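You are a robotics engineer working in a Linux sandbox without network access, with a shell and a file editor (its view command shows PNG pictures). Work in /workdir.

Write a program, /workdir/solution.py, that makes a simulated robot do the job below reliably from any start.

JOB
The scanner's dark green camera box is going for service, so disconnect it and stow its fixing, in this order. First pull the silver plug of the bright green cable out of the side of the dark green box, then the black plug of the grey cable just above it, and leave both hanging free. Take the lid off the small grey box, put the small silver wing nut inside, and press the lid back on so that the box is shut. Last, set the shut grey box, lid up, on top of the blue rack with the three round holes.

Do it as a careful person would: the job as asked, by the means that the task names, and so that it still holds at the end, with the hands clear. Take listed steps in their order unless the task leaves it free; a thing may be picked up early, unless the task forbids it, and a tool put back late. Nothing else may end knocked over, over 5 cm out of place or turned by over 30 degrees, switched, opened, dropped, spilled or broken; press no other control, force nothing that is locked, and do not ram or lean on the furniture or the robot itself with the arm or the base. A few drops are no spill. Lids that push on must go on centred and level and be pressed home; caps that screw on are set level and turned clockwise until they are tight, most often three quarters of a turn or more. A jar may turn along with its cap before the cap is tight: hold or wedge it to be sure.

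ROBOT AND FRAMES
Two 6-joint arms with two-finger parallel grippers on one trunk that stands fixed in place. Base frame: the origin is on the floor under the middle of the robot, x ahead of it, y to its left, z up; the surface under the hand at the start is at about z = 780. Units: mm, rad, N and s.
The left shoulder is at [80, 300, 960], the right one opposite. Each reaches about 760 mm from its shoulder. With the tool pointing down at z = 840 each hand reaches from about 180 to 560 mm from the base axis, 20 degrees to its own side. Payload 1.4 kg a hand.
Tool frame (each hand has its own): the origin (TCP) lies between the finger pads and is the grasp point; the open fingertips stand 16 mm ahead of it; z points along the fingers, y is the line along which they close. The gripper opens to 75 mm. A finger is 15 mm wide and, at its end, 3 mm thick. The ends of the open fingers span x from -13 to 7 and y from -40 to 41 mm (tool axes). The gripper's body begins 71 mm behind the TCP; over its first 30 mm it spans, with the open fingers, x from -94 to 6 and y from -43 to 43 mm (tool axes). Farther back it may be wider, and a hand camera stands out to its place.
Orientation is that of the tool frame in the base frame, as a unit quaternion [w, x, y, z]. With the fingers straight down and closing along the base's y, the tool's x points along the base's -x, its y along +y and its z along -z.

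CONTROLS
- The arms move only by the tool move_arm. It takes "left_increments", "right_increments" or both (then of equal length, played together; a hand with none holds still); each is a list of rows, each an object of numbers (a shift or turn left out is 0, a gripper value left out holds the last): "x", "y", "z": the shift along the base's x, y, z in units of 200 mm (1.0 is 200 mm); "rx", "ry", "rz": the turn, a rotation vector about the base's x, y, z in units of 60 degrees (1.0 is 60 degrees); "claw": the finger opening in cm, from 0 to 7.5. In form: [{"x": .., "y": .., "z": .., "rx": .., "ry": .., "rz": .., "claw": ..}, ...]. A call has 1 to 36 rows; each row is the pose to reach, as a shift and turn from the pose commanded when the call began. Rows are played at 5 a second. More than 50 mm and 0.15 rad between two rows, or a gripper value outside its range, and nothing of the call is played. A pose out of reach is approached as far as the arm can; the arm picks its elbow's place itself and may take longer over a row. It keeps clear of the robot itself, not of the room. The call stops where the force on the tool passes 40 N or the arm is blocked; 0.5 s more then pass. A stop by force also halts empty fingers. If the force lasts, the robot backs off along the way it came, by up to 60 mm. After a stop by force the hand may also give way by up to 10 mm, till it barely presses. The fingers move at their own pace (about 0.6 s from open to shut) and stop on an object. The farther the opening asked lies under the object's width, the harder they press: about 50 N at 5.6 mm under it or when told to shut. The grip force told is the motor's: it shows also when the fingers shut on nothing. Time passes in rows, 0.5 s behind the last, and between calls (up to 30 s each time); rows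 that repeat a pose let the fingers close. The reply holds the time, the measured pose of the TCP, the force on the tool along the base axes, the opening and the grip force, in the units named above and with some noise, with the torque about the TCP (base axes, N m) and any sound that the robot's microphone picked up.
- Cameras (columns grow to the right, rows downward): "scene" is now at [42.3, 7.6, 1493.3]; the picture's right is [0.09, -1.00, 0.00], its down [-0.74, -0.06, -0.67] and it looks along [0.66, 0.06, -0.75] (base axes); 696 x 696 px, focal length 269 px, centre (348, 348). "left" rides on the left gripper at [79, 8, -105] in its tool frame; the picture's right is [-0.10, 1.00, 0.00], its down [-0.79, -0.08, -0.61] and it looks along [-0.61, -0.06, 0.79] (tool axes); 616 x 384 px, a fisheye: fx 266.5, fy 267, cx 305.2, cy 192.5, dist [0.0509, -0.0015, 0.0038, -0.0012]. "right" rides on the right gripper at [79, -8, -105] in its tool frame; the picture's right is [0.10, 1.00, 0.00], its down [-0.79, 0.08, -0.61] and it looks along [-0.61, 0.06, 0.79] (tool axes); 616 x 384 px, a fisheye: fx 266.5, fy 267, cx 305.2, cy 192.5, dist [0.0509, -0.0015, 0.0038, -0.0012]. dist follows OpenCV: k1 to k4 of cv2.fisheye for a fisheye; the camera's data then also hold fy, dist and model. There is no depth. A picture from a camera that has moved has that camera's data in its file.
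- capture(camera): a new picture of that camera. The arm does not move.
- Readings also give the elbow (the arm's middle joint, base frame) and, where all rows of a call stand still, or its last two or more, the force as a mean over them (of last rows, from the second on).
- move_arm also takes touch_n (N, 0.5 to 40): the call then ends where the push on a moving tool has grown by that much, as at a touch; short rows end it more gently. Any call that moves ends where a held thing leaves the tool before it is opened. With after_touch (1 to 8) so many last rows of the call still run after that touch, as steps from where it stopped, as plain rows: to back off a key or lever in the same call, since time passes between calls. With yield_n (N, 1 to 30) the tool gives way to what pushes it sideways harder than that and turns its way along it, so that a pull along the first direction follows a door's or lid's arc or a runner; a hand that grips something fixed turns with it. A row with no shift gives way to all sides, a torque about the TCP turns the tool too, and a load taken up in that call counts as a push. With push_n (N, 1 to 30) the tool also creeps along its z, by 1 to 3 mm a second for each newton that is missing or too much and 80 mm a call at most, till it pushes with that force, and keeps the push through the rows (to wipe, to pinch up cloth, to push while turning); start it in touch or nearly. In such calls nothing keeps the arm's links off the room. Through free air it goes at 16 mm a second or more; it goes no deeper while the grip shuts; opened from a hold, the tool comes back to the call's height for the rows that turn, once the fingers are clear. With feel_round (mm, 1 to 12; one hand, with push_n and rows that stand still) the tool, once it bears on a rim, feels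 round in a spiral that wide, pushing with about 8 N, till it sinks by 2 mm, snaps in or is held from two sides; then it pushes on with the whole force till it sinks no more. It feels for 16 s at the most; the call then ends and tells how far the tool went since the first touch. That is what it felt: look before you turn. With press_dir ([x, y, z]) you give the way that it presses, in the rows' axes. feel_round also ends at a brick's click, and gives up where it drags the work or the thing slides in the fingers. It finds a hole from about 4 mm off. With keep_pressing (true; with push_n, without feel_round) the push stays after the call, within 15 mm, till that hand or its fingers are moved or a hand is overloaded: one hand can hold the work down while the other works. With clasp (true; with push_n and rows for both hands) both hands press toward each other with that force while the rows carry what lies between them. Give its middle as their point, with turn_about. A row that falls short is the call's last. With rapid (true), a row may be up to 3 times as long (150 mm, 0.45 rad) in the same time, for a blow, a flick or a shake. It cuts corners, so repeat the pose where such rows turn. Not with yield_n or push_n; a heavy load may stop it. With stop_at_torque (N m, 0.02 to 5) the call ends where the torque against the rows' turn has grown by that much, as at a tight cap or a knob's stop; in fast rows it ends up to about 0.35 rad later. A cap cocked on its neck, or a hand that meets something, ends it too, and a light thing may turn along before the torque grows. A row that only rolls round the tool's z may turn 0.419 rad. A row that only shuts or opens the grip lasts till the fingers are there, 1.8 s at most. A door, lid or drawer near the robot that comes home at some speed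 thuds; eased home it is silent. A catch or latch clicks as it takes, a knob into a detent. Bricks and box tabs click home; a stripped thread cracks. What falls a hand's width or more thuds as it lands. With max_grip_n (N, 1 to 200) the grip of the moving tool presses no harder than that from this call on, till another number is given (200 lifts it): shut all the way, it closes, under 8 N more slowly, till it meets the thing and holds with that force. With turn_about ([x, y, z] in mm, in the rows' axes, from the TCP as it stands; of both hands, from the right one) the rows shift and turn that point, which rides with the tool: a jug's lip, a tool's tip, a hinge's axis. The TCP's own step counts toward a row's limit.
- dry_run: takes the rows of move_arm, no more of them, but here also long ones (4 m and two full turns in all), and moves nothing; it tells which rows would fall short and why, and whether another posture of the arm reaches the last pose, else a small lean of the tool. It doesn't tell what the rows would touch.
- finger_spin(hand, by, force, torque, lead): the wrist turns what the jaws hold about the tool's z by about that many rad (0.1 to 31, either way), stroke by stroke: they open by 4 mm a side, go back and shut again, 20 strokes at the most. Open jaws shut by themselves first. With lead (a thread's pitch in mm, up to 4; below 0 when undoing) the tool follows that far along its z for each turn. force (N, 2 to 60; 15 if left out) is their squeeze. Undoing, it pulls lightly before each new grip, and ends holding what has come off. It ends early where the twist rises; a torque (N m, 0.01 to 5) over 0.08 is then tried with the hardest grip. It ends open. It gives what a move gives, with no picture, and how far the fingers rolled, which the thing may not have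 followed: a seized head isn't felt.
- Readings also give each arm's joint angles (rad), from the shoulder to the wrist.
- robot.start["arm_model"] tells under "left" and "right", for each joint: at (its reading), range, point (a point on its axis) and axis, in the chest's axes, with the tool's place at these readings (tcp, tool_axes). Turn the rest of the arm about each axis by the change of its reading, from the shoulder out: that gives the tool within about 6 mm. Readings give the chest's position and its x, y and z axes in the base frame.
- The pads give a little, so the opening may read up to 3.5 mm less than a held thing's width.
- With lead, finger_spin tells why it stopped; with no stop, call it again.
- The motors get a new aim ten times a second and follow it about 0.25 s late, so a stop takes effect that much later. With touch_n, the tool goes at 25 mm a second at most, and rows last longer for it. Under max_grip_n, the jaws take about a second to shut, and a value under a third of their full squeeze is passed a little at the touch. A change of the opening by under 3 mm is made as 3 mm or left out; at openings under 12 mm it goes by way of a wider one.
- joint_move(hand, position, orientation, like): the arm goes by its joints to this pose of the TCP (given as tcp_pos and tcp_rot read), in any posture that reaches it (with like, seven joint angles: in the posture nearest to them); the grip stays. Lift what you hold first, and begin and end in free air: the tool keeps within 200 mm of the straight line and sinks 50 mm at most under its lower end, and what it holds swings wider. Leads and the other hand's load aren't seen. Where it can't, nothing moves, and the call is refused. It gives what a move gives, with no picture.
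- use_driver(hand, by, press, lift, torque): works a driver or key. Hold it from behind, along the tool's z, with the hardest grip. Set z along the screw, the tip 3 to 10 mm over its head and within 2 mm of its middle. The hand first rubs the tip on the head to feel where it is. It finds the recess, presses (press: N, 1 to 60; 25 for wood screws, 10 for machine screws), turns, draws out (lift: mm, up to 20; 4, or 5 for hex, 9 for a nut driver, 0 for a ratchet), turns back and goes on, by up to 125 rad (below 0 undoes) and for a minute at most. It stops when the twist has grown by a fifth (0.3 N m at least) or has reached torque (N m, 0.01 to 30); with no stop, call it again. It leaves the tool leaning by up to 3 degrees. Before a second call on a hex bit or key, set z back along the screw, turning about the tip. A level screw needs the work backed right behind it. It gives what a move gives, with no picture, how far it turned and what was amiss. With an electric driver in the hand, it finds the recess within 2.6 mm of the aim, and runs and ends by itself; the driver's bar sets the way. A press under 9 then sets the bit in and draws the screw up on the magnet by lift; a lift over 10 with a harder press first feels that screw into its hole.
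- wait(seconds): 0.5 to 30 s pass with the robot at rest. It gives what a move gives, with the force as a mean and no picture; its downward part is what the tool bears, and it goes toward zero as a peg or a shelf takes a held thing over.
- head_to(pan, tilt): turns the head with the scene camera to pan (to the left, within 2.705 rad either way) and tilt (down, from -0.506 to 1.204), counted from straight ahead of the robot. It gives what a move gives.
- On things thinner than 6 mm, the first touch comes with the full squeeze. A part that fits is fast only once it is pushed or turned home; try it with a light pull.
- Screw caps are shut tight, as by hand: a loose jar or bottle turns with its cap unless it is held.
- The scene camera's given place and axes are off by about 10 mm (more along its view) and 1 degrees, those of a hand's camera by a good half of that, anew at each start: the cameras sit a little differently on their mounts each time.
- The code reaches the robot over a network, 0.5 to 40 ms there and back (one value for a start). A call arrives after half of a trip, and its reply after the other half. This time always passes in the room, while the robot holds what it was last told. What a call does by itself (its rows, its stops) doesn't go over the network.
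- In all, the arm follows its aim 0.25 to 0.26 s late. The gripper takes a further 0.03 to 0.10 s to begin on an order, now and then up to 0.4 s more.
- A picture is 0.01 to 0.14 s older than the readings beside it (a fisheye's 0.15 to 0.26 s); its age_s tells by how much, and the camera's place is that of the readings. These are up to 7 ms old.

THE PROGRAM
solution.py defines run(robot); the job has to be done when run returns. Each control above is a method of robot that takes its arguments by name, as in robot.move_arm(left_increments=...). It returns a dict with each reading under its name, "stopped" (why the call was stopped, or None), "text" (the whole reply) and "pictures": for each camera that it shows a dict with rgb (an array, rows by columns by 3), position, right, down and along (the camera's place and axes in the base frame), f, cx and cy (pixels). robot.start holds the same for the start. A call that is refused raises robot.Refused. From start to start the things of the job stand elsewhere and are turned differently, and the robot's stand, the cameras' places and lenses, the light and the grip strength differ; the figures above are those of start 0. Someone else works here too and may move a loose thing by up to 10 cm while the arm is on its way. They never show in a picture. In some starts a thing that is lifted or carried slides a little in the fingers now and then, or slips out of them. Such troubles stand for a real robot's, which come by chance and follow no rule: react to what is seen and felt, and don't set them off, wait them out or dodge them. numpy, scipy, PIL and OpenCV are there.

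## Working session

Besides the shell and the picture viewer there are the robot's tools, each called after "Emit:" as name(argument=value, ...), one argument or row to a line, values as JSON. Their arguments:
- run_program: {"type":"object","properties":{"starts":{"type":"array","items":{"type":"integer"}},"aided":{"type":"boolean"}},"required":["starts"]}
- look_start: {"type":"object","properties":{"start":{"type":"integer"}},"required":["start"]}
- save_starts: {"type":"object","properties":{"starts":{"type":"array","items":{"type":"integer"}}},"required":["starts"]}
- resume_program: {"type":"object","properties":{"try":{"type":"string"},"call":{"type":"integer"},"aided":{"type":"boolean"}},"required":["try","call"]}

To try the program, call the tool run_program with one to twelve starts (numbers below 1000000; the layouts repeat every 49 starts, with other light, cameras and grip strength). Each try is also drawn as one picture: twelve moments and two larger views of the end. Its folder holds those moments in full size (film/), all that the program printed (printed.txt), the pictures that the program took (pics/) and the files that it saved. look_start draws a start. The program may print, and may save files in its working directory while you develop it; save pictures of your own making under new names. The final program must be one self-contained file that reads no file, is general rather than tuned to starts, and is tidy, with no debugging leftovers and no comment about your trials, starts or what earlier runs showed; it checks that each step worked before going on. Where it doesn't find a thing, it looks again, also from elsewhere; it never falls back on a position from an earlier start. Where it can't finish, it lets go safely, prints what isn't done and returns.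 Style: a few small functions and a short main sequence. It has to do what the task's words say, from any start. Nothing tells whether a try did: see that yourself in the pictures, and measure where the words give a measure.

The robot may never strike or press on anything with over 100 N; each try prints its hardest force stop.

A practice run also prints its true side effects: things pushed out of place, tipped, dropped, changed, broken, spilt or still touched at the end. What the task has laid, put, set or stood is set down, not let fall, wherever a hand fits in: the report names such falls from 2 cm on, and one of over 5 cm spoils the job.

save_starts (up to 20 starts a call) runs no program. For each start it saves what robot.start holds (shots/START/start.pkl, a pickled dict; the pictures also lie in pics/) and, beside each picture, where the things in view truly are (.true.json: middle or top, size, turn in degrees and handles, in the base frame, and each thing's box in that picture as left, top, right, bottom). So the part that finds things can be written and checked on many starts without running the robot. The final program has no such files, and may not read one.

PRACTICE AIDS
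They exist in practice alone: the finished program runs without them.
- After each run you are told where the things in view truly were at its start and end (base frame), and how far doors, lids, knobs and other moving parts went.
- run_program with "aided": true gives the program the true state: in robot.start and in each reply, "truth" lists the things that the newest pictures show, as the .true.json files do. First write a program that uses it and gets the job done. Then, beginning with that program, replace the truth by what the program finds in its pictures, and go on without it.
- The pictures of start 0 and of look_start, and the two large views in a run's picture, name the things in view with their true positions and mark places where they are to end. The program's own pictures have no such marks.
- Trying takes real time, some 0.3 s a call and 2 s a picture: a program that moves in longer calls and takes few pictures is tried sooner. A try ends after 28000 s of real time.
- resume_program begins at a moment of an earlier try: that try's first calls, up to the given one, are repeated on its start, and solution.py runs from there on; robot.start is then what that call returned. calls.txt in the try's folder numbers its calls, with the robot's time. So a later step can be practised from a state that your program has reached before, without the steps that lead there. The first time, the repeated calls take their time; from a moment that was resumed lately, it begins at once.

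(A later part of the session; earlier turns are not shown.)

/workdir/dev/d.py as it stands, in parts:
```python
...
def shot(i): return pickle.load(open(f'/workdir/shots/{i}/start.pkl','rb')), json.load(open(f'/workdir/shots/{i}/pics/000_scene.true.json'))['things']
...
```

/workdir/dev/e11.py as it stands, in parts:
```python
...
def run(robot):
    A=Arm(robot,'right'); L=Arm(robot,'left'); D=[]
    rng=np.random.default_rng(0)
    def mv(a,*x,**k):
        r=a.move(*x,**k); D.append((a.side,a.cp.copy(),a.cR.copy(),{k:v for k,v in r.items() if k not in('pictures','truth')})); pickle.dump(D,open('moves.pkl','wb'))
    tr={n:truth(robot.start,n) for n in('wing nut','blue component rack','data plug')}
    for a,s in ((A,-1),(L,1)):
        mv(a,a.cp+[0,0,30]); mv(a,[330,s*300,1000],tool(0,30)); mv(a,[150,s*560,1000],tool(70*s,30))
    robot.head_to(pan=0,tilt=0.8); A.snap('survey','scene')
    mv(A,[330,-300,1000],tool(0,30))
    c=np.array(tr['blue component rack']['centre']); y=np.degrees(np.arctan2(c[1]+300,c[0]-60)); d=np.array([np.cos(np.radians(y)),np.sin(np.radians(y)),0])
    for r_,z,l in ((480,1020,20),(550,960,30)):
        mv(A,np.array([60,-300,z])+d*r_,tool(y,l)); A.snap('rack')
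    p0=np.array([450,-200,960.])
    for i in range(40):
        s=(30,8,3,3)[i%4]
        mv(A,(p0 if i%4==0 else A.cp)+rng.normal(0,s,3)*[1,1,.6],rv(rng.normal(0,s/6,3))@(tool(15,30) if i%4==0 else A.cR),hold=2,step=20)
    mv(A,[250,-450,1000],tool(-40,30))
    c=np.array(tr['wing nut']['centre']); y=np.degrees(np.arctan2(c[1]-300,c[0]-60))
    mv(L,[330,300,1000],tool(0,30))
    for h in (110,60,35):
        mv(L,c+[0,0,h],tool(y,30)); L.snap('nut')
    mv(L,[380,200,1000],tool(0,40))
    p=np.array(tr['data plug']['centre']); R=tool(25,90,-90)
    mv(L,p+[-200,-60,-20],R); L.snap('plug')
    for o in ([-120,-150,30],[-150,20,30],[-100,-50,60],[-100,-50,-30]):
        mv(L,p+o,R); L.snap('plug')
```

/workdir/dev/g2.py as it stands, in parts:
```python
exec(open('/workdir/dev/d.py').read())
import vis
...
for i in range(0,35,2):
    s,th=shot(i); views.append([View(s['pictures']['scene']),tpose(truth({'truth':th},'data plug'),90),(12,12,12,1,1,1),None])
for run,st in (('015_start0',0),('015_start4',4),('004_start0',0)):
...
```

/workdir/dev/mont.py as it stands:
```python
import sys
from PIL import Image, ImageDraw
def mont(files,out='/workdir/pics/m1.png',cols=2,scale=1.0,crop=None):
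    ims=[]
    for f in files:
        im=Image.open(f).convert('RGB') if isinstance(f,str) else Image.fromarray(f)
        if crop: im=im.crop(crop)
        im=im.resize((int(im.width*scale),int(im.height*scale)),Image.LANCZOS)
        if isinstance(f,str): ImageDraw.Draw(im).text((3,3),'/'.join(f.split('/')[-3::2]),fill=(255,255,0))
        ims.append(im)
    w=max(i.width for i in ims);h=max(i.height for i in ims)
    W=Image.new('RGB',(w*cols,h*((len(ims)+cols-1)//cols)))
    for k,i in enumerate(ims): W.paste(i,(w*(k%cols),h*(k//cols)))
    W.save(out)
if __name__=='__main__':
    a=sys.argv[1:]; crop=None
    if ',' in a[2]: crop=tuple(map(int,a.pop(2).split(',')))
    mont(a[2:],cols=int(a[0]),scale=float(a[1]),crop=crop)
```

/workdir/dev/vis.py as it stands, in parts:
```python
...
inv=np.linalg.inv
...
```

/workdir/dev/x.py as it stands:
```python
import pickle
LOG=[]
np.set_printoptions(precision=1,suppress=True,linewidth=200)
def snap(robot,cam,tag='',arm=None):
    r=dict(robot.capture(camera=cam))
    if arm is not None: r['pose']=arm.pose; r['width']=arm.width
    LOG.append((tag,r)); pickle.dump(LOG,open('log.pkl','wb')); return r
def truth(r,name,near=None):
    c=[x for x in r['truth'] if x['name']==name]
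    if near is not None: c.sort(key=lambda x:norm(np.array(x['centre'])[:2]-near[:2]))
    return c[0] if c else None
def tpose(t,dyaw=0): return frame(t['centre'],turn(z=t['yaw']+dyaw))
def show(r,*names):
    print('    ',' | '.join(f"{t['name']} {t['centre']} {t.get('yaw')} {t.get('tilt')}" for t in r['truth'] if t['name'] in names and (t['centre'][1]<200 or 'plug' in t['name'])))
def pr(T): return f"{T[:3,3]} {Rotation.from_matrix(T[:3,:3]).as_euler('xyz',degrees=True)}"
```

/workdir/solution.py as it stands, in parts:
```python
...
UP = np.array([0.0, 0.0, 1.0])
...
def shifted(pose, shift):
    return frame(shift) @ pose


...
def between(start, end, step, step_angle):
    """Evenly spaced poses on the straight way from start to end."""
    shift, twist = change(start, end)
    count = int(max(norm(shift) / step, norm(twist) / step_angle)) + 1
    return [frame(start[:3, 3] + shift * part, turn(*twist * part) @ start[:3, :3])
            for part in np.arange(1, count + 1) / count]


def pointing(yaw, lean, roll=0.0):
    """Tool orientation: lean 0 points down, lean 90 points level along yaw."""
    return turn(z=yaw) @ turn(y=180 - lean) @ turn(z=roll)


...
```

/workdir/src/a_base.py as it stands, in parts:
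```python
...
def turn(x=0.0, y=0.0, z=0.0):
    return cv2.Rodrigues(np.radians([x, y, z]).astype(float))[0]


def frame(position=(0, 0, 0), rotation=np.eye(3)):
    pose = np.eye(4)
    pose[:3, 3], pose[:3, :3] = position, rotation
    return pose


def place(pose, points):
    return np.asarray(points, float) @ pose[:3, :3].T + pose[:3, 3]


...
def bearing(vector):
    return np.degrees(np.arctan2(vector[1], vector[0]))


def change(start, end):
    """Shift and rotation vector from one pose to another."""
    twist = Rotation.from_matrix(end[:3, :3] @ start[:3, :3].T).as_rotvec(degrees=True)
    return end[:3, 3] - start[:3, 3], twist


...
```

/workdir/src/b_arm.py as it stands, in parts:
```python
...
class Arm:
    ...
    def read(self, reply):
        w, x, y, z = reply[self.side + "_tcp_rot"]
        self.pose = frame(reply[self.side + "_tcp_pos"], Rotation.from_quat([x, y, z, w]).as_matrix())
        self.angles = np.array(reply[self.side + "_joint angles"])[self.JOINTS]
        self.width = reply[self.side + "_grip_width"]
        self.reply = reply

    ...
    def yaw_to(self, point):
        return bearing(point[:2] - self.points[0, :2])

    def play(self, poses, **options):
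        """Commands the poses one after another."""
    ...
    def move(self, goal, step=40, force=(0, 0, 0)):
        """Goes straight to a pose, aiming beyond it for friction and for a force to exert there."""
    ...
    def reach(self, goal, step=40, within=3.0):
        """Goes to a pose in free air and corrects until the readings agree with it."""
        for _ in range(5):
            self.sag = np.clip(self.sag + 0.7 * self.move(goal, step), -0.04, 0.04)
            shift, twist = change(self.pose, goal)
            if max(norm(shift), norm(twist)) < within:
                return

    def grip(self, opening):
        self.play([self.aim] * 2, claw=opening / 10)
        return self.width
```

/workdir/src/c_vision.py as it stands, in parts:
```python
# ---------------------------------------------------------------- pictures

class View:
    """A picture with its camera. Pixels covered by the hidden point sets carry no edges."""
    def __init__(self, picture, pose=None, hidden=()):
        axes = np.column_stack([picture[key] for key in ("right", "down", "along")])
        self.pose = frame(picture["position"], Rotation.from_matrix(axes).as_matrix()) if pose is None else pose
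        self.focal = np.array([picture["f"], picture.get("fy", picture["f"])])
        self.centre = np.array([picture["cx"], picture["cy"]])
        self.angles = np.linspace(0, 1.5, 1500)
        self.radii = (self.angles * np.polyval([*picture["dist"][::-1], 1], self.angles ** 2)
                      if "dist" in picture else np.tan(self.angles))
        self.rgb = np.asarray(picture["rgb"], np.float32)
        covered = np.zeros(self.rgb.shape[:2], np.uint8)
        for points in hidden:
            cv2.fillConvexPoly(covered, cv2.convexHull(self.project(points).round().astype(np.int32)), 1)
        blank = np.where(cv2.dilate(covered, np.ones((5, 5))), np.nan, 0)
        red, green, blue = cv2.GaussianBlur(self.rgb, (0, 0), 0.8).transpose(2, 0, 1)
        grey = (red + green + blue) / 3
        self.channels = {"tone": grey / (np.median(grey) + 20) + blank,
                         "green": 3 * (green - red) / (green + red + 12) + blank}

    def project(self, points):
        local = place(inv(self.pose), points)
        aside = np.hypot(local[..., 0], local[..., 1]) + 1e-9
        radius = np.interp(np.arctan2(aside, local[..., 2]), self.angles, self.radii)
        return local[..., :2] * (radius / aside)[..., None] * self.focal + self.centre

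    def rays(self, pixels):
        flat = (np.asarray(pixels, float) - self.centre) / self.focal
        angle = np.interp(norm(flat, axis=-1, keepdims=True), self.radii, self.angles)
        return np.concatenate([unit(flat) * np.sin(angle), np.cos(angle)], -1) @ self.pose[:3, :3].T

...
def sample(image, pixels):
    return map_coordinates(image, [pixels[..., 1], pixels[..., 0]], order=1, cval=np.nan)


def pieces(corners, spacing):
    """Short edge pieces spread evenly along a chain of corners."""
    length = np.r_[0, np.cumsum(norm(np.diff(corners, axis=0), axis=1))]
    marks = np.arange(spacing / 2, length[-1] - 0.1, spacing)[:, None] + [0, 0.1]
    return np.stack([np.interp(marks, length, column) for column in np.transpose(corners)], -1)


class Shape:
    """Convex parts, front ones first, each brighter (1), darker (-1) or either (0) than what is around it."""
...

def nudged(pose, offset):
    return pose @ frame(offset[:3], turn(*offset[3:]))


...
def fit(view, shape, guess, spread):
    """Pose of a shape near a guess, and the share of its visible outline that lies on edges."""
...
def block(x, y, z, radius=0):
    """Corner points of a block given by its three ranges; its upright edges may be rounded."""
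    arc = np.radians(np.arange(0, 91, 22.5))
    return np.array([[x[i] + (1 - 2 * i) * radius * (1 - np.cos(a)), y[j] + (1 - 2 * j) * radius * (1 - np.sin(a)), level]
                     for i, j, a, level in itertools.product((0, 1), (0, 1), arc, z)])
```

View /workdir/pics/m1.png

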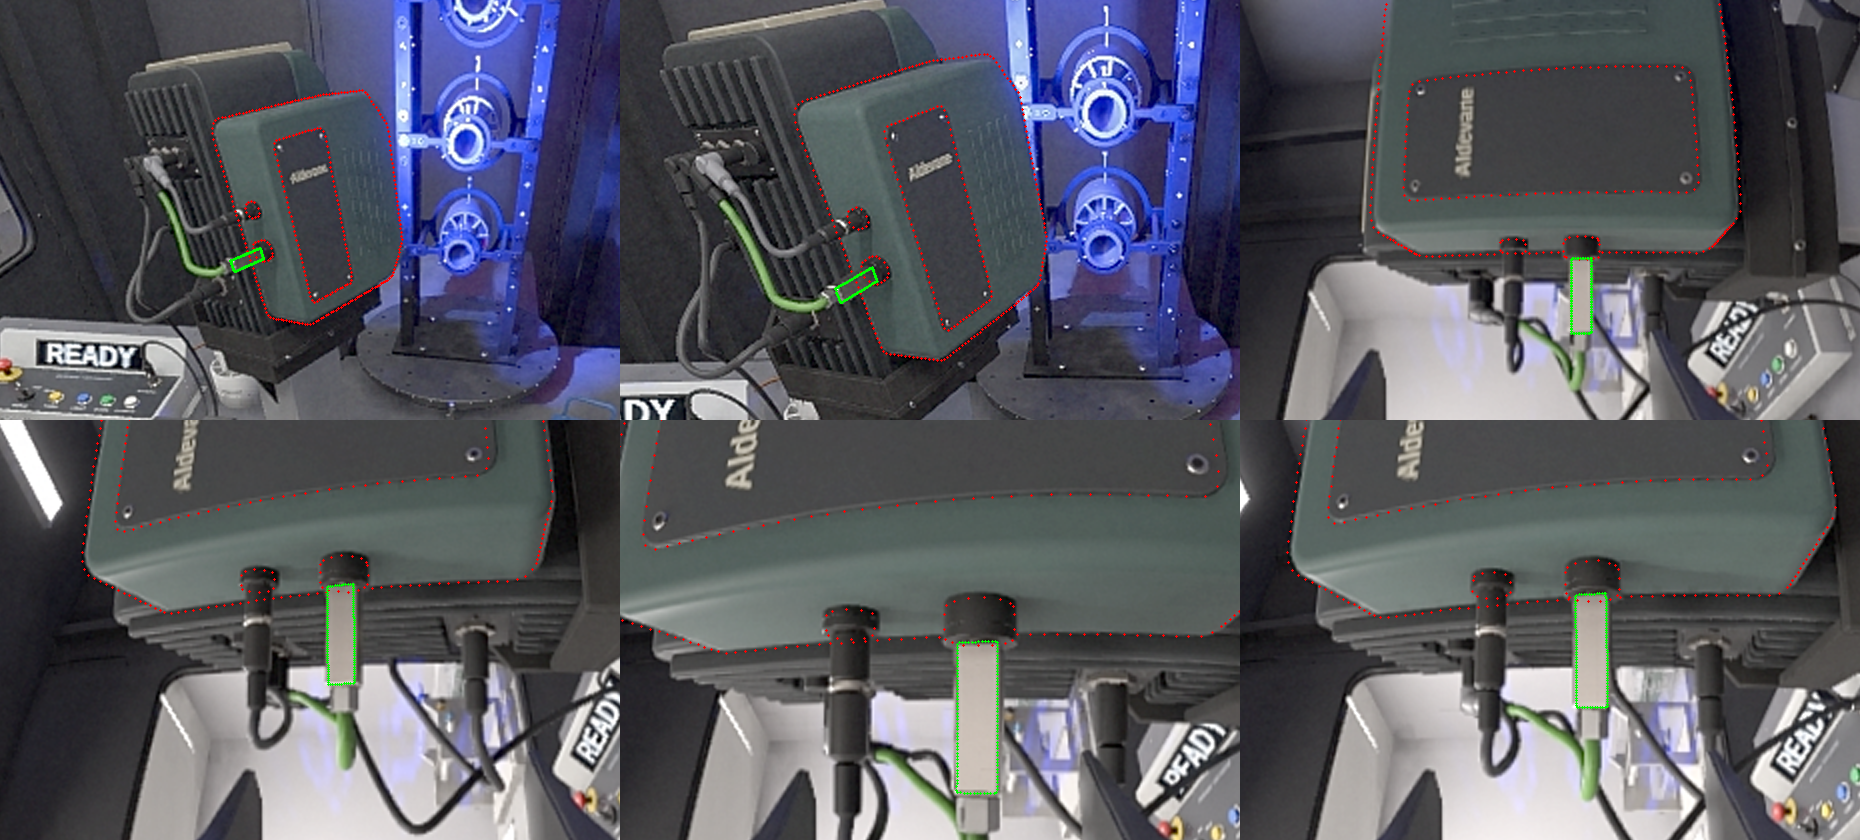

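```bash
cd /workdir; cat > src/d_shapes.py <<'E'
# ---------------------------------------------------------------- what the things look like

def slab(x, y, z, radius=0):
    """A part of the scanner's head, which is tipped back on its stand."""
    return block(x, z, y, radius)[:, [0, 2, 1]] @ HEAD_TIP.T


def disc(x, radius, level):
    return block((x - radius, x + radius), (-radius, radius), level, radius)


# The scanner's frame sits in the silver plug, with x into the socket and z up.
HEAD_TIP = turn(y=1) @ turn(x=-11)
SCANNER = Shape("green", 6,
                (slab((58, 138), (-36.5, -36.5), (-67, 103), 7), -1),
                (np.vstack([slab((39, 233), (-31.5, 34), (-91, 126), 13), slab((44, 228), (-36.5, 34), (-86, 121), 8),
                            slab((263, 263), (-31.5, 34), (-51, 86))]), 1))
PLUGS = {"silver": HEAD_TIP @ [-2, 0, 0], "black": HEAD_TIP @ [4, 0, 43]}

# Outlines of the left hand's open fingers as its camera sees them, in the tool frame.
FINGERS = (np.array([[7.1, -61.7, -61.1], [7.8, -61, -55.2], [7.6, -55.9, -42.6], [7.6, -44.3, -15], [7.3, -39.2, 12.3],
                     [7.7, -36.6, 11.9], [2.6, -37.1, 13.3], [-4, -36.9, 12.6], [-18.8, -37.2, -4], [-40.5, -38.7, -28.6]]),
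           np.array([[-46.3, 39.3, -32.5], [-18.4, 37.3, -1.2], [-4.8, 37.2, 13.4], [4.7, 37.4, 15], [7.7, 37.9, 11.9],
                     [7.5, 39.3, 11.9], [6.9, 45, -14.9], [6.6, 60.1, -52.8], [6.8, 60.1, -68.3]]))


E
cat > /tmp/a.py <<'E'
exec(open('/workdir/dev/d.py').read())
def blobs(mask,least):
    count,labels,stats,_=cv2.connectedComponentsWithStats(cv2.morphologyEx(np.uint8(mask),cv2.MORPH_OPEN,np.ones((3,3))))
    return [np.argwhere(labels==i)[:,::-1] for i in 1+np.argsort(-stats[1:,4]) if stats[i,4]>=least]
def hsv(v):
    rgb=cv2.GaussianBlur(v.rgb,(0,0),1.2)+1; cast=np.median((rgb/rgb.mean(2,keepdims=True))[rgb.mean(2)>50],0)
    return cv2.cvtColor(np.float32(rgb/cast),cv2.COLOR_RGB2HSV).transpose(2,0,1),cast
for i in range(35):
    s,th=shot(i); v=View(s['pictures']['scene']); G=tpose(truth({'truth':th},'data plug'),90); (H,S,V),cast=hsv(v)
    at=lambda P:np.array([sample(c,v.project(np.array([P])))[0] for c in(H,S*100,V)]).astype(int)
    rk=tpose(truth({'truth':th},'blue component rack'))
    t=time.time(); b=blobs((abs(H-165)<30)&(S>.15)&(V>20),500)[0]
    ray=v.rays(b.mean(0)); rng_=np.sqrt(42000/len(b))*v.focal[0]/ (ray@v.pose[:3,2])**1.5; c=v.pose[:3,3]+ray*rng_
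    res=[fit(v,SCANNER,frame(c,turn(z=bearing(ray)-a))@frame([-140,0,-20]),(20,20,15,.5,.5,8)) for a in (35,60,85)]
    T,q=max(res,key=lambda r:r[1])
    print(i,(cast*100).astype(int),at(place(G,[190,-30,20])),at(place(rk,[59,45,0])),len(b),place(inv(G),c).astype(int),*change(G,T),[round(float(r[1]),2) for r in res],round(time.time()-t,1))
E
python3 /tmp/a.py
```

```text
0 [ 99  99 100] [198  30  48] [219  69 122] 3460 [ 370  289 -109] [ 299.3   66.5 -152.5] [-0.2 -0.1 -8.8] [0.46, 0.35, 0.45] 0.8
1 [ 97  99 102] [197  30  48] [218  67 144] 5498 [306 217 -86] [ 233.    60.  -108.4] [ -0.9  -0.5 -22.6] [0.26, 0.32, 0.29] 0.8
2 [ 96 100 103] [198  30  49] [219  69 137] 5278 [ 361  251 -105] [ 247.    43.5 -109.8] [ -0.7  -0.5 -19.2] [0.39, 0.34, 0.35] 0.8
3 [ 93  99 106] [201  32  58] [219  69 145] 3523 [361 275 -96] [379.1 275.9 -94.5] [ -0.5  -0.4 -19.8] [0.45, 0.43, 0.46] 0.8
4 [101  98  99] [204  33  53] [219  69 148] 3377 [ 345  308 -125] [ 291.6   95.4 -159.8] [-0.3  0.1 -7.8] [0.39, 0.35, 0.35] 0.8
5 [100  98 101] [200  30  58] [219  64 148] 2635 [ 370  309 -130] [457.4 139.8 -85.1] [ -0.5  -0.2 -32.9] [0.42, 0.41, 0.43] 0.8
6 [ 97  98 103] [201  31  56] [219  64 167] 3102 [ 344  280 -112] [ 337.9   98.4 -186.6] [ 0.1 -0.2 -5.7] [0.36, 0.46, 0.35] 0.8
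7 [100  98 100] [201  34  52] [219  70 136] 4537 [ 364  252 -131] [ 407.7   89.6 -107.3] [ -0.1  -0.1 -30.7] [0.4, 0.36, 0.45] 0.8
8 [101  98  99] [186  24  57] [221  60 113] 5575 [383 238 -94] [ 400.6   59.  -125.9] [ -0.3  -0.  -26.1] [0.39, 0.34, 0.41] 0.8
9 [ 96  98 104] [190  26  52] [218  68 138] 8810 [272 175 -65] [ 170.4   40.4 -110.5] [ 0.6  0.2 -0.2] [0.47, 0.42, 0.35] 0.8
10 [ 99  98 102] [191  26  48] [220  72 130] 6757 [314 199 -81] [ 248.    47.  -118.1] [ -0.1  -0.3 -19.1] [0.35, 0.36, 0.35] 0.8
11 [103  98  97] [206  34  48] [228  47 105] 3039 [ 359  329 -111] [ 372.8  337.9 -152.1] [ -0.5  -0.4 -26.4] [0.45, 0.46, 0.47] 0.8
12 [100  99  99] [197  31  42] [221  72 119] 4700 [ 363  242 -119] [ 270.4   44.6 -131.1] [ -0.5  -0.2 -17.5] [0.42, 0.31, 0.33] 0.8
13 [ 97  98 103] [204  33  48] [47  1 77] 2950 [ 377  298 -138] [ 302.7 -194.7 -201.2] [-0.1 -0.2 -4.1] [0.46, 0.35, 0.39] 0.8
14 [106  96  96] [200  29  57] [219  67 144] 5091 [304 237 -83] [ 222.7   72.7 -123.6] [ 0.4 -0.1 -0.2] [0.36, 0.33, 0.34] 0.8
15 [ 98  99 102] [194  28  50] [218  67 155] 4198 [352 237 -79] [260.2  47.9 -97. ] [ -0.3  -0.3 -17.4] [0.42, 0.41, 0.4] 0.8
16 [101  99  98] [199  30  47] [219  69 132] 4832 [ 354  280 -106] [ 330.2   88.7 -178.3] [ 0.5 -0.  -5.7] [0.5, 0.45, 0.44] 0.8
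17 [100  98 101] [196  29  47] [220  61 116] 6020 [335 242 -70] [239.4  54.2 -85.2] [ -0.2  -0.2 -16.8] [0.39, 0.36, 0.25] 0.8
18 [ 99  99 101] [210  40  59] [220  51 103] 4024 [ 327  317 -125] [ 318.7  118.3 -199.4] [-0.1 -0.3 -3.7] [0.41, 0.42, 0.38] 0.8
19 [ 94  98 106] [198  31  53] [221  61 146] 5829 [310 203 -76] [220.   50.4 -80.7] [ -0.3  -0.3 -17.4] [0.45, 0.42, 0.35] 0.8
20 [ 97  98 103] [207  37  52] [220  47 114] 4409 [ 348  288 -109] [ 333.6   86.4 -186.2] [ 0.5  0.1 -2.4] [0.42, 0.38, 0.37] 0.8
21 [ 99  98 101] [201  35  49] [219  66 116] 5209 [ 297  233 -103] [ 271.4   93.7 -155.8] [ -0.7  -0.  -10.5] [0.28, 0.37, 0.32] 0.8
22 [101  98  99] [196  29  49] [222  55 125] 3928 [ 331  233 -111] [ 266.6   48.5 -170.5] [-0.1 -0.1 -5.4] [0.48, 0.4, 0.42] 0.8
23 [ 99  98 102] [199  31  52] [219  65 143] 4246 [ 319  255 -107] [ 347.2  103.3 -208.2] [-0.  -0.1 -6.3] [0.4, 0.38, 0.45] 0.8
24 [100  99  99] [211  38  61] [220  64 136] 5741 [ 351  291 -136] [ 312.9   92.5 -164. ] [ -0.6  -0.4 -29.4] [0.38, 0.4, 0.37] 0.8
25 [104  99  95] [207  32  56] [219  65 154] 4983 [ 398  323 -123] [ 363.4   84.3 -189.3] [-0.2 -0.3 -3.6] [0.45, 0.44, 0.39] 0.8
26 [100  98 101] [214  40  64] [222  60 144] 3747 [ 352  309 -133] [ 332.6   98.5 -203.7] [ 0.4  0.  -2.5] [0.39, 0.37, 0.38] 0.8
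27 [100  99 100] [200  28  53] [219  64 146] 5988 [310 210 -96] [ 241.9   52.6 -136. ] [ -0.1  -0.1 -17.6] [0.4, 0.42, 0.33] 0.8
28 [ 98  98 102] [211  40  58] [239   5  82] 3709 [ 294  281 -118] [ 298.7  124.7 -194.4] [-0.2 -0.3 -5.7] [0.4, 0.5, 0.52] 0.8
29 [ 99  99 100] [200  32  50] [223   1  20] 5169 [ 389  277 -105] [ 191.9  275.4 -132.6] [ -0.1  -0.7 -21.9] [0.44, 0.45, 0.34] 0.8
30 [101  98  99] [211  38  53] [220  69 130] 2947 [ 379  334 -129] [ 364.7  101.5 -198.3] [-0.2 -0.2 -3.5] [0.43, 0.32, 0.3] 0.8
31 [ 98  99 102] [205  34  64] [219  67 163] 2775 [ 408  317 -143] [ 369.7   75.9 -200.1] [-0.1 -0.4 -4.5] [0.42, 0.41, 0.33] 0.8
32 [100  98 100] [203  34  44] [220  67 119] 3103 [ 363  279 -132] [ 362.7  273.  -136.1] [  0.  -0. -14.] [0.49, 0.36, 0.5] 0.8
33 [102  98  99] [207  36  59] [219  69 142] 4234 [ 372  302 -127] [ 356.5   89.6 -201.7] [ 0.4  0.2 -1. ] [0.45, 0.33, 0.4] 0.7
34 [101  98  99] [201  31  52] [222  71 147] 5158 [307 254 -91] [ 282.2   93.5 -146. ] [ -0.1  -0.1 -11.3] [0.42, 0.46, 0.37] 0.8
```

```bash
cd /workdir; cat > /tmp/a.py <<'E'
exec(open('/workdir/dev/d.py').read())
ims=[]
for i in (0,8,13,18,26,29,14,3):
    s,th=shot(i); v=View(s['pictures']['scene'])
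    rgb=cv2.GaussianBlur(v.rgb,(0,0),1.0)+4; cast=np.median((rgb/rgb.mean(2,keepdims=True))[rgb.mean(2)>50],0); r,g,b=(rgb/cast).transpose(2,0,1)
    im=(v.rgb*.6).astype(np.uint8)
    im[(g>1.15*r)&(b<1.25*g)]=(0,255,0)
    im[(g>1.3*r)&(b>1.3*g)&(b-g<3.5*(g-r))]=(0,255,255)
    im[(r>1.5*g)]=(255,0,0)
    ims.append(im[60:540])
mont(ims,cols=4,scale=.68)
E
python3 /tmp/a.py
```

```text
(no output)
```

View /workdir/pics/m1.png

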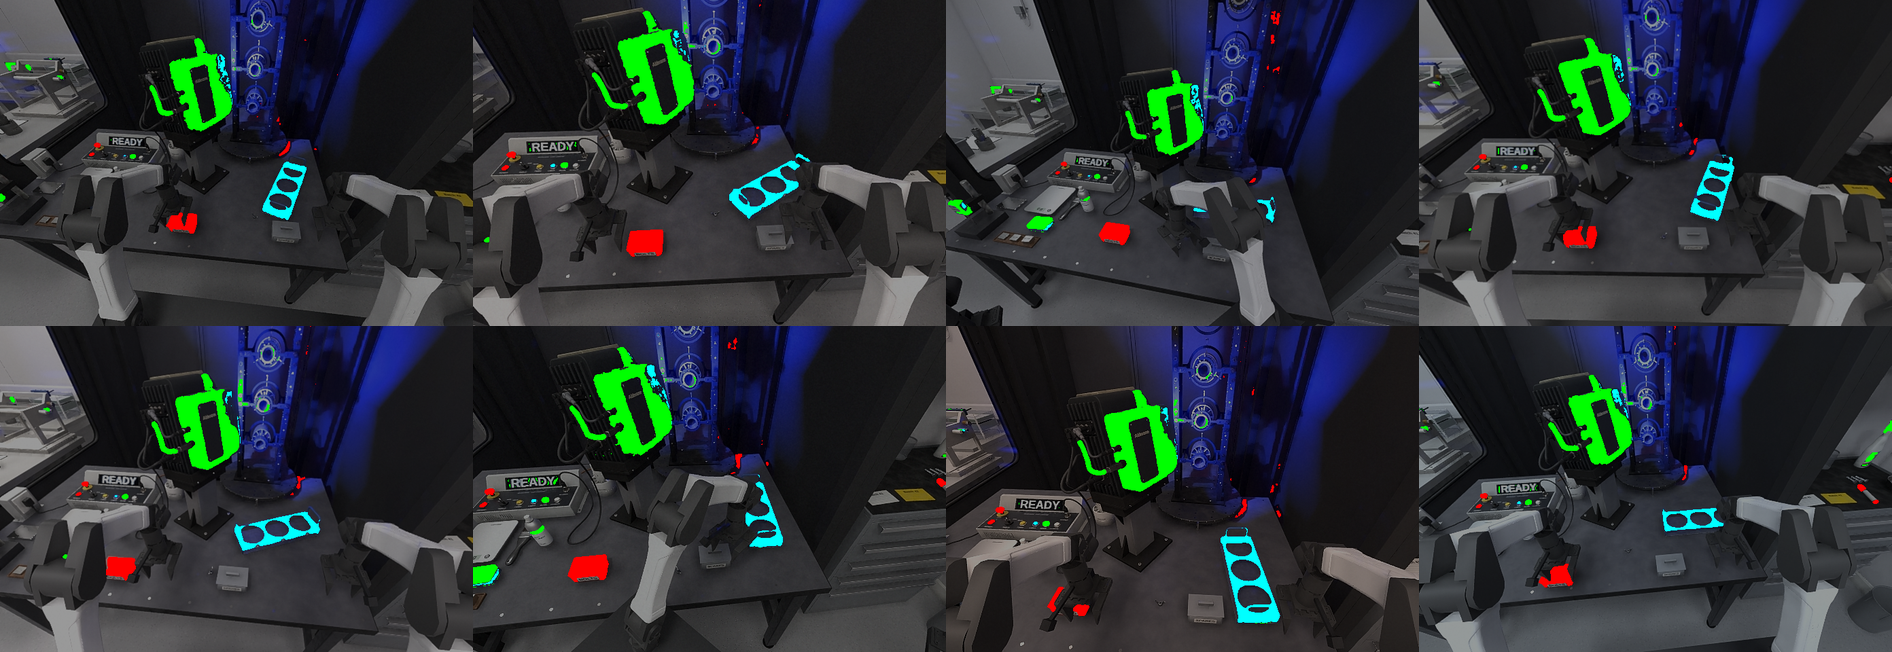

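```bash
cd /workdir; python3 - <<'E'
s=open('src/c_vision.py').read()
s=s.replace('''        red, green, blue = cv2.GaussianBlur(self.rgb, (0, 0), 0.8).transpose(2, 0, 1)
        grey = (red + green + blue) / 3
        self.channels = {"tone": grey / (np.median(grey) + 20) + blank,
                         "green": 3 * (green - red) / (green + red + 12) + blank}
''','''        smooth = cv2.GaussianBlur(self.rgb, (0, 0), 0.8) + 5
        grey = smooth.mean(2)
        cast = np.median((smooth / grey[..., None])[grey > np.median(grey)], 0)
        red, green, blue = (smooth / cast).transpose(2, 0, 1)
        self.channels = {"tone": grey / (np.median(grey) + 15) + blank,
                         "green": 3 * (green - red) / (green + red) + blank}
        self.colours = {"green": (green > 1.15 * red) & (blue < 1.25 * green),
                        "blue": (green > 1.3 * red) & (blue > 1.3 * green) & (blue - green < 3.5 * (green - red)),
                        "red": red > 1.5 * green}
''')
s=s.replace('''def pieces(''','''def blobs(mask, least):
    """Pixels of each patch of the mask with at least so many, largest first."""
    _, labels, stats, _ = cv2.connectedComponentsWithStats(np.uint8(mask))
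    return [np.argwhere(labels == label)[:, ::-1] for label in 1 + np.argsort(-stats[1:, 4]) if stats[label, 4] >= least]


def pieces(''')
open('src/c_vision.py','w').write(s)
E
cat > /tmp/a.py <<'E'
exec(open('/workdir/dev/d.py').read())
for i in range(35):
    s,th=shot(i); v=View(s['pictures']['scene']); G=tpose(truth({'truth':th},'data plug'),90)
    b=blobs(v.colours['green'],500)[0]
    ray=v.rays(b.mean(0)); c=v.pose[:3,3]+ray*np.sqrt(33000/len(b))*v.focal[0]/ (ray@v.pose[:3,2])**1.5
    res=[fit(v,SCANNER,frame(c,turn(z=bearing(ray)-a))@frame([-110,20,-30]),(20,20,15,.5,.5,8)) for a in (30,55,80)]
    T,q=max(res,key=lambda r:r[1])
    print(i,len(b),place(inv(G),c).astype(int),*change(G,T),[round(float(r[1]),2) for r in res])
E
python3 /tmp/a.py
```

```text
0 5189 [191  51   8] [ 21.2 -11.5  -5.6] [-0.4 -0.  -4. ] [0.61, 0.6, 0.4]
1 7524 [169  50  16] [16.3  5.3 -0.6] [-0.7  0.4 -4.2] [0.59, 0.6, 0.39]
2 7395 [194  55   4] [ 14.5 -11.7  -5.1] [-0.2  0.8 -1.1] [0.73, 0.64, 0.36]
3 5061 [168  65  14] [-9.2  6.4  8.3] [-0.4  0.7  0.6] [0.74, 0.73, 0.55]
4 5119 [168  54   5] [ 0.6 -2.9 -8.7] [-0.2  0.6  1.2] [0.7, 0.71, 0.33]
5 3959 [175  50   3] [11.7 -1.7 -9.7] [-0.1  0.9 -0.3] [0.75, 0.73, 0.32]
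6 4569 [175  56   9] [13.6  3.9 -0.1] [ 0.3  0.7 -3.7] [0.69, 0.66, 0.33]
7 6383 [188  64 -12] [ 11.2  -0.4 -19.3] [-0.9  0.2  0.3] [0.72, 0.64, 0.44]
8 7786 [205  57  11] [ 15.7 -11.2   4.1] [ 0.1  0.4 -0.9] [0.66, 0.64, 0.49]
9 11583 [158  35  25] [-9.3 -8.2  8.7] [ 0.6  0.4 -0.3] [0.68, 0.67, 0.4]
10 9124 [170  43  16] [ 1.1 -2.   3.8] [-0.1  1.  -1.2] [0.72, 0.58, 0.46]
11 4582 [180  81  15] [14.8 13.3  8.5] [-0.1  0.6  1.1] [0.71, 0.45, 0.4]
12 6629 [194  52  -5] [  2.2 -14.2  -6.6] [-0.2  0.5 -0.6] [0.71, 0.54, 0.46]
13 4456 [183  56  -6] [  9.7 -15.4 -12.1] [ 0.3 -0.3 -1.3] [0.63, 0.61, 0.49]
14 6870 [156  59  19] [-20.1   9.3  17.7] [1.4 0.3 0.5] [0.75, 0.51, 0.45]
15 5841 [180  55  25] [15.2  1.  13.5] [ 0.4  0.3 -2.5] [0.66, 0.67, 0.42]
16 7178 [182  50  12] [21.5 -4.3 -7.6] [ 0.4 -0.4 -1.8] [0.63, 0.65, 0.46]
17 8128 [174  64  27] [-9.4  2.3 23.7] [0.  0.2 0. ] [0.77, 0.62, 0.45]
18 6111 [157  64   0] [-12.1   6.8 -10. ] [0.  1.6 1.4] [0.72, 0.66, 0.31]
19 7813 [157  44  22] [-12.2   3.1  14.1] [ 0.7  1.2 -0.6] [0.68, 0.66, 0.3]
20 6285 [178  71   5] [-2.2 -0.7  4. ] [ 0.7  1.9 -0.2] [0.69, 0.64, 0.49]
21 7244 [150  37   8] [-10.6   0.1  -5.6] [-0.3  1.3  0.6] [0.69, 0.69, 0.62]
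22 5615 [175  38   3] [  1.1 -15.9  -5.7] [-0.6  0.7 -2.4] [0.64, 0.59, 0.38]
23 5980 [171  62   8] [0.8 3.8 1.4] [ 1.3 -0.6  0.2] [0.75, 0.68, 0.37]
24 8197 [182  79 -16] [ 11.7  11.  -22.9] [ 0.4  1.  -0.4] [0.64, 0.5, 0.39]
25 7172 [201  87  -5] [13.3  2.5 -3.3] [-0.   0.5 -1.1] [0.59, 0.5, 0.43]
26 5519 [174  83  -9] [-5.1 12.2 -8.3] [0.6 0.8 0.5] [0.64, 0.41, 0.5]
27 8192 [170  40   6] [ 16.   -7.3 -18.1] [ 0.2 -0.1 -1.7] [0.61, 0.63, 0.46]
28 5565 [134  49   9] [-23.4  14.1  -3.9] [0.5 0.9 0.8] [0.72, 0.64, 0.43]
29 7253 [200  72   4] [14.  7.  1.] [-0.7  0.4  0. ] [0.7, 0.59, 0.53]
30 4436 [189  94  -2] [ 7.3 11.7 -3.8] [-0.2  0.5  0.6] [0.71, 0.42, 0.43]
31 4186 [198  76 -12] [ 25.9   4.5 -15.1] [ 0.   0.4 -0.9] [0.67, 0.49, 0.5]
32 4589 [183  65  -8] [ 21.1   6.8 -17.4] [-0.1  0.3 -3.3] [0.58, 0.56, 0.44]
33 6121 [182  74  -5] [ 0.3  6.7 -6. ] [ 0.3  0.5 -2.8] [0.62, 0.47, 0.47]
34 7288 [161  57  21] [-8.6  3.6 11.5] [ 1.2 -0.8 -0.3] [0.69, 0.56, 0.37]
```

```bash
cd /workdir; python3 - <<'E'
s=open('src/c_vision.py').read()
s=s.replace('''def nudged(''','''class Outline:
    """Open chains of corners with the dark side on their left."""
    channel = "tone"

    def __init__(self, chains):
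        self.pieces = np.concatenate([pieces(chain, 2) for chain in chains])

    def edges(self, eye):
        return self.pieces, np.ones(len(self.pieces))


def nudged(''')
open('src/c_vision.py','w').write(s)
E
cat > src/e_hand.py <<'E'
# ---------------------------------------------------------------- hands

class Hand(Arm):
    """An arm with its camera, whose place on the gripper is found from the open fingers in its picture."""

    def __init__(self, robot, side):
        super().__init__(robot, side)
        self.fingers = FINGERS if side == "left" else [finger[::-1] * [1, -1, 1] for finger in FINGERS]
        picture = robot.start["pictures"][side]
        self.mount = inv(self.pose) @ View(picture).pose
        self.camera, self.certainty = self.mount, 0.0
        self.calibrate(picture)

    def calibrate(self, picture):
        fingers, certainty = fit(View(picture, self.mount), Outline(self.fingers), np.eye(4), (5, 5, 5, 0.5, 0.5, 0.5))
        if certainty > self.certainty:
            self.camera, self.certainty = inv(fingers) @ self.mount, certainty

    def look(self, *held):
        """A picture in which the fingers and the held point sets (tool frame) are blanked."""
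        self.read(self.robot.wait(seconds=0.5))
        fingers = [finger - [0, np.sign(finger[0, 1]) * (75 - self.width) / 2, 0] for finger in self.fingers]
        picture = self.robot.capture(camera=self.side)["pictures"][self.side]
        return View(picture, self.pose @ self.camera, [place(self.pose, points) for points in (*fingers, *held)])


E
cat > /tmp/a.py <<'E'
exec(open('/workdir/dev/d.py').read())
import vis, types
for i in range(35):
    s,th=shot(i); o=[]
    for side in('left','right'):
        h=Hand(types.SimpleNamespace(start=s),side); c,q=vis.calibrate(s['pictures'][side],side)
        o+=[h.camera[:3,3]-h.mount[:3,3],(h.camera@inv(c))[:3,3],round(float(q),2),round(float(h.certainty),2)]
    print(i,*o)
E
python3 /tmp/a.py
```

```text
0 [ 2.4 -2.1 -1.9] [ 0.1 -0.  -0.1] 0.98 0.98 [ 0.7 -1.4 -8.9] [ 0.  -0.1  0.1] 0.71 0.69
1 [-5.8 -1.6 -0.6] [ 0.1  0.1 -0.1] 0.97 0.93 [  5.6   0.7 -10.1] [ 0.  -0.1  0.1] 0.85 0.82
2 [ 1.8  2.5 -4. ] [ 0.1  0.1 -0.3] 0.97 0.97 [ 2.  -3.3  2.4] [ 0. -0.  0.] 0.84 0.82
3 [-1.6  0.7 -7.7] [ 0.2  0.  -0.4] 0.96 0.95 [ 2.3 -0.6  1. ] [ 0.  -0.  -0.1] 0.84 0.79
4 [-0.1 -8.5 -2.5] [ 0.1  0.1 -0. ] 0.98 0.97 [ 4.7  3.6 -6.3] [-0.  -0.1  0.2] 0.7 0.69
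5 [-4.2  2.7 -2.5] [ 0.1  0.1 -0. ] 0.97 0.94 [-1.9  4.9 -1.1] [-0.  -0.1  0.1] 0.72 0.69
6 [-3.4  0.4  3.4] [ 0.1  0.  -0.2] 0.98 0.95 [-5.2  5.6  0.2] [ 0.  0. -0.] 0.67 0.67
7 [ 1.2 -2.7  0.2] [-0.  -0.  -0.3] 0.91 0.9 [-4.   1.  -2.1] [0. 0. 0.] 0.89 0.86
8 [-5.4 -1.3  3.3] [ 0.1 -0.  -0.2] 0.96 0.92 [ 1.1  4.9 -6.2] [0.  0.1 0. ] 0.87 0.85
9 [ 3.6 -0.3 -0. ] [ 0.1  0.  -0.3] 0.91 0.9 [ 1.7 -1.5 -2. ] [-0.  0. -0.] 0.83 0.82
10 [-1.2 -3.9  0.2] [ 0.1  0.1 -0.1] 0.95 0.95 [ 4.9  1.3 -4.3] [ 0.1 -0.1  0.1] 0.86 0.85
11 [ 1.9 -0.5  1.8] [ 0.1 -0.1 -0.2] 0.98 0.98 [11.7 -1.5 -5.1] [0. 0. 0.] 0.8 0.79
12 [ 1.4 -4.7 -0.2] [ 0.1 -0.1 -0.4] 1.0 0.99 [ 5.3  6.6 -3.1] [ 0.1 -0.1  0.1] 0.76 0.75
13 [ 8.   2.1 -3.9] [ 0.1  0.1 -0.2] 0.77 0.78 [-3.5  1.7 -0.4] [ 0.1 -0.1 -0.2] 0.97 0.95
14 [-3.5  2.7  3.5] [ 0.1  0.1 -0.2] 0.9 0.88 [-0.7  1.3 -2.3] [-0.1 -0.   0.2] 0.77 0.76
15 [-8.1  1.2 12. ] [ 0.1  0.  -0.2] 0.97 0.94 [-5.   1.4  0.2] [ 0. -0.  0.] 0.87 0.83
16 [-1.5 -1.2  0.5] [ 0.1 -0.  -0.4] 1.0 0.98 [7.4 6.8 5.2] [5.9 0.  8.5] 0.69 0.46
17 [-9.3  2.4  8.8] [ 0.1 -0.  -0.3] 0.97 0.93 [-0.4  5.8 -5.1] [ 0.   0.1 -0.2] 0.8 0.82
18 [-4.9 -7.4 -1.1] [ 0.  -0.1 -0.2] 0.93 0.91 [ 3.9 -2.8 -2.2] [ 0.  -0.   0.1] 0.69 0.69
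19 [ 2.1 -0.3 -3.7] [ 0.1  0.  -0.2] 0.99 0.99 [-3.4  0.5 -3.4] [ 0.1  0.1 -0.1] 0.89 0.85
20 [ 3.9  0.8 -2.5] [ 0.1  0.  -0.2] 0.93 0.93 [-6.8  3.5 -3. ] [ 0.   0.1 -0.1] 0.74 0.73
21 [-0.2 -2.6  0.7] [ 0.  -0.  -0.2] 0.98 0.96 [ 0.5  2.6 -6.5] [0.1 0.  0. ] 0.7 0.68
22 [-3.6  3.5  3. ] [ 0.1  0.  -0.3] 0.95 0.94 [-7.9  3.7  8.1] [ 0.1 -0.   0. ] 0.83 0.83
23 [ 4.1  0.8 -8.1] [ 0.  -0.  -0.2] 0.95 0.92 [11.7 -4.6 -4.3] [ 0.  -0.1  0.1] 0.8 0.8
24 [ 4.9 -2.7  3.9] [ 0.   0.1 -0.1] 0.98 0.98 [-7.7 -0.7  5.3] [ 0.1 -0.1  0. ] 0.82 0.82
25 [ -0.2  -4.3 -12.1] [-0.   0.1 -0.2] 0.85 0.82 [ 1.1 -4.3 -4.5] [ 0.1  0.  -0.1] 0.82 0.82
26 [-2.6  3.3 10.9] [ 0.1 -0.  -0.3] 0.99 0.99 [-9.9 -1.9  0.8] [ 0.  -0.1  0.2] 0.87 0.86
27 [ 5.7  2.1 -2.4] [ 0.1 -0.  -0.3] 0.99 0.98 [ 6.8  4.7 -2. ] [ 0.  -0.1  0.2] 0.8 0.81
28 [ 7.1  2.4 -7.9] [ 0.1  0.  -0.3] 0.93 0.93 [-9.  -2.7  4.7] [-0.   0.   0.1] 0.73 0.74
29 [0.6 4.7 2.7] [ 0.   0.1 -0.3] 0.98 0.99 [ 4.7 -5.8 -6.1] [-2.9 -1.1  4. ] 0.65 0.55
30 [ 1.2 -1.   5.8] [ 0.1  0.1 -0.2] 0.99 0.97 [-3.8 -2.9  3.6] [ 0.1 -0.   0.1] 0.83 0.82
31 [-7.7  6.6  7.4] [ 0.1  0.1 -0.1] 0.93 0.9 [-0.5 -2.2 -4.9] [ 0.1 -0.   0.1] 0.73 0.71
32 [-0.1  1.3  2. ] [ 0.1  0.1 -0.3] 0.98 0.99 [-4.5  6.9  3.8] [ 0.  -0.   0.1] 0.81 0.77
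33 [-4.9  2.3  3.9] [ 0.1  0.  -0. ] 0.93 0.89 [ 12.3   0.7 -10.5] [ 0.1 -0.1  0.1] 0.88 0.86
34 [-0.4 -4.5 -1.2] [ 0.1  0.1 -0.3] 0.96 0.92 [-1.8  0.7 -7.7] [0.  0.  0.1] 0.73 0.72
```

```bash
cd /workdir; python3 - <<'E'
s=open('src/e_hand.py').read()
s=s.replace('''        return View(picture, self.pose @ self.camera''','''        if self.width > 74.5 and self.certainty < 0.9:
            self.calibrate(picture)
        return View(picture, self.pose @ self.camera''')
open('src/e_hand.py','w').write(s)
s=open('src/b_arm.py').read()
s=s.replace('''    def grip(''','''    def swing(self, yaw):
        """Draws the hand in above the table and turns the arm about its shoulder."""
        now = self.yaw_to(self.pose[:3, 3])
        poses = [frame([*self.points[0, :2], 1000], turn(z=angle)) @ frame([290, 0, 0], pointing(0, 30))
                 for angle in np.linspace(now, yaw, int(abs(yaw - now) / 7) + 2)]
        self.move(poses[0])
        self.play(between(self.aim, poses[0], 40, 8) + poses[1:])

    def grip(''')
open('src/b_arm.py','w').write(s)
E
cat > src/g_plugs.py <<'E'
# ---------------------------------------------------------------- the plugs

def find_scanner(view):
    for patch in blobs(view.colours["green"], 1500):
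        ray = view.rays(patch.mean(0))
        distance = np.sqrt(27000 / len(patch)) * view.focal[0] / (ray @ view.pose[:3, 2]) ** 1.5
        middles = [frame(view.pose[:3, 3] + ray * distance, turn(z=bearing(ray) - angle)) for angle in (20, 45, 70)]
        pose, quality = max((fit(view, SCANNER, middle @ frame([-125, 5, -35]), (20, 20, 15, 0.5, 0.5, 8))
                             for middle in middles), key=lambda found: found[1])
        if quality > 0.55:
            return pose
    return None


def unplug(hand, scanner, name):
    grasp = frame(PLUGS[name], HEAD_TIP @ pointing(48, 90, -90))
    for attempt in range(3):
        for standoff, spread in (([-10, -125, 0], 12), ([-32, -36, 7], 5)):
            hand.reach(scanner @ shifted(grasp, standoff))
            old = scanner
            scanner, quality = fit(hand.look(), SCANNER, scanner, (spread,) * 3 + (spread / 4,) * 3)
            print(name, *change(old, scanner), quality)
        hand.grip(38)
        hand.reach(scanner @ grasp, 10)
        w0 = hand.grip(0)
        start, out = hand.pose, -scanner[:3, 0]
        for pull in range(0, 25, 3):
            hand.move(shifted(start, out * 30), 5, out * pull)
            if change(start, hand.pose)[0] @ out > 20:
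                break
        print(w0, pull, hand.width)
        held = hand.width > 10
        hand.move(shifted(start, out * 30 - UP * 25), 10)
        hand.grip(38)
        hand.move(hand.pose @ frame([0, 0, -60]), 15)
        if held:
            return scanner


E
cat > dev/e13.py <<'E'
def run(robot):
    H=[Hand(robot,s) for s in('left','right')]
    S=find_scanner(View(robot.start['pictures']['scene'])); ahead=bearing(S[:3,0])+30
    h=min(H,key=lambda h:norm(h.points[0]-S[:3,3]))
    h.swing(h.yaw_to(place(S,[-10,-125,0])))
    for n in PLUGS: S=unplug(h,S,n)
    for h,s in zip(H,(1,-1)): h.swing(ahead+s*85)
    robot.head_to(pan=float(np.radians(ahead)),tilt=.85); robot.wait(seconds=.5); r=snap(robot,'scene','survey'); show(r,'data plug','trigger plug')
E
cat src/*.py dev/x.py dev/e13.py > solution.py
```

```text
(no output)
```

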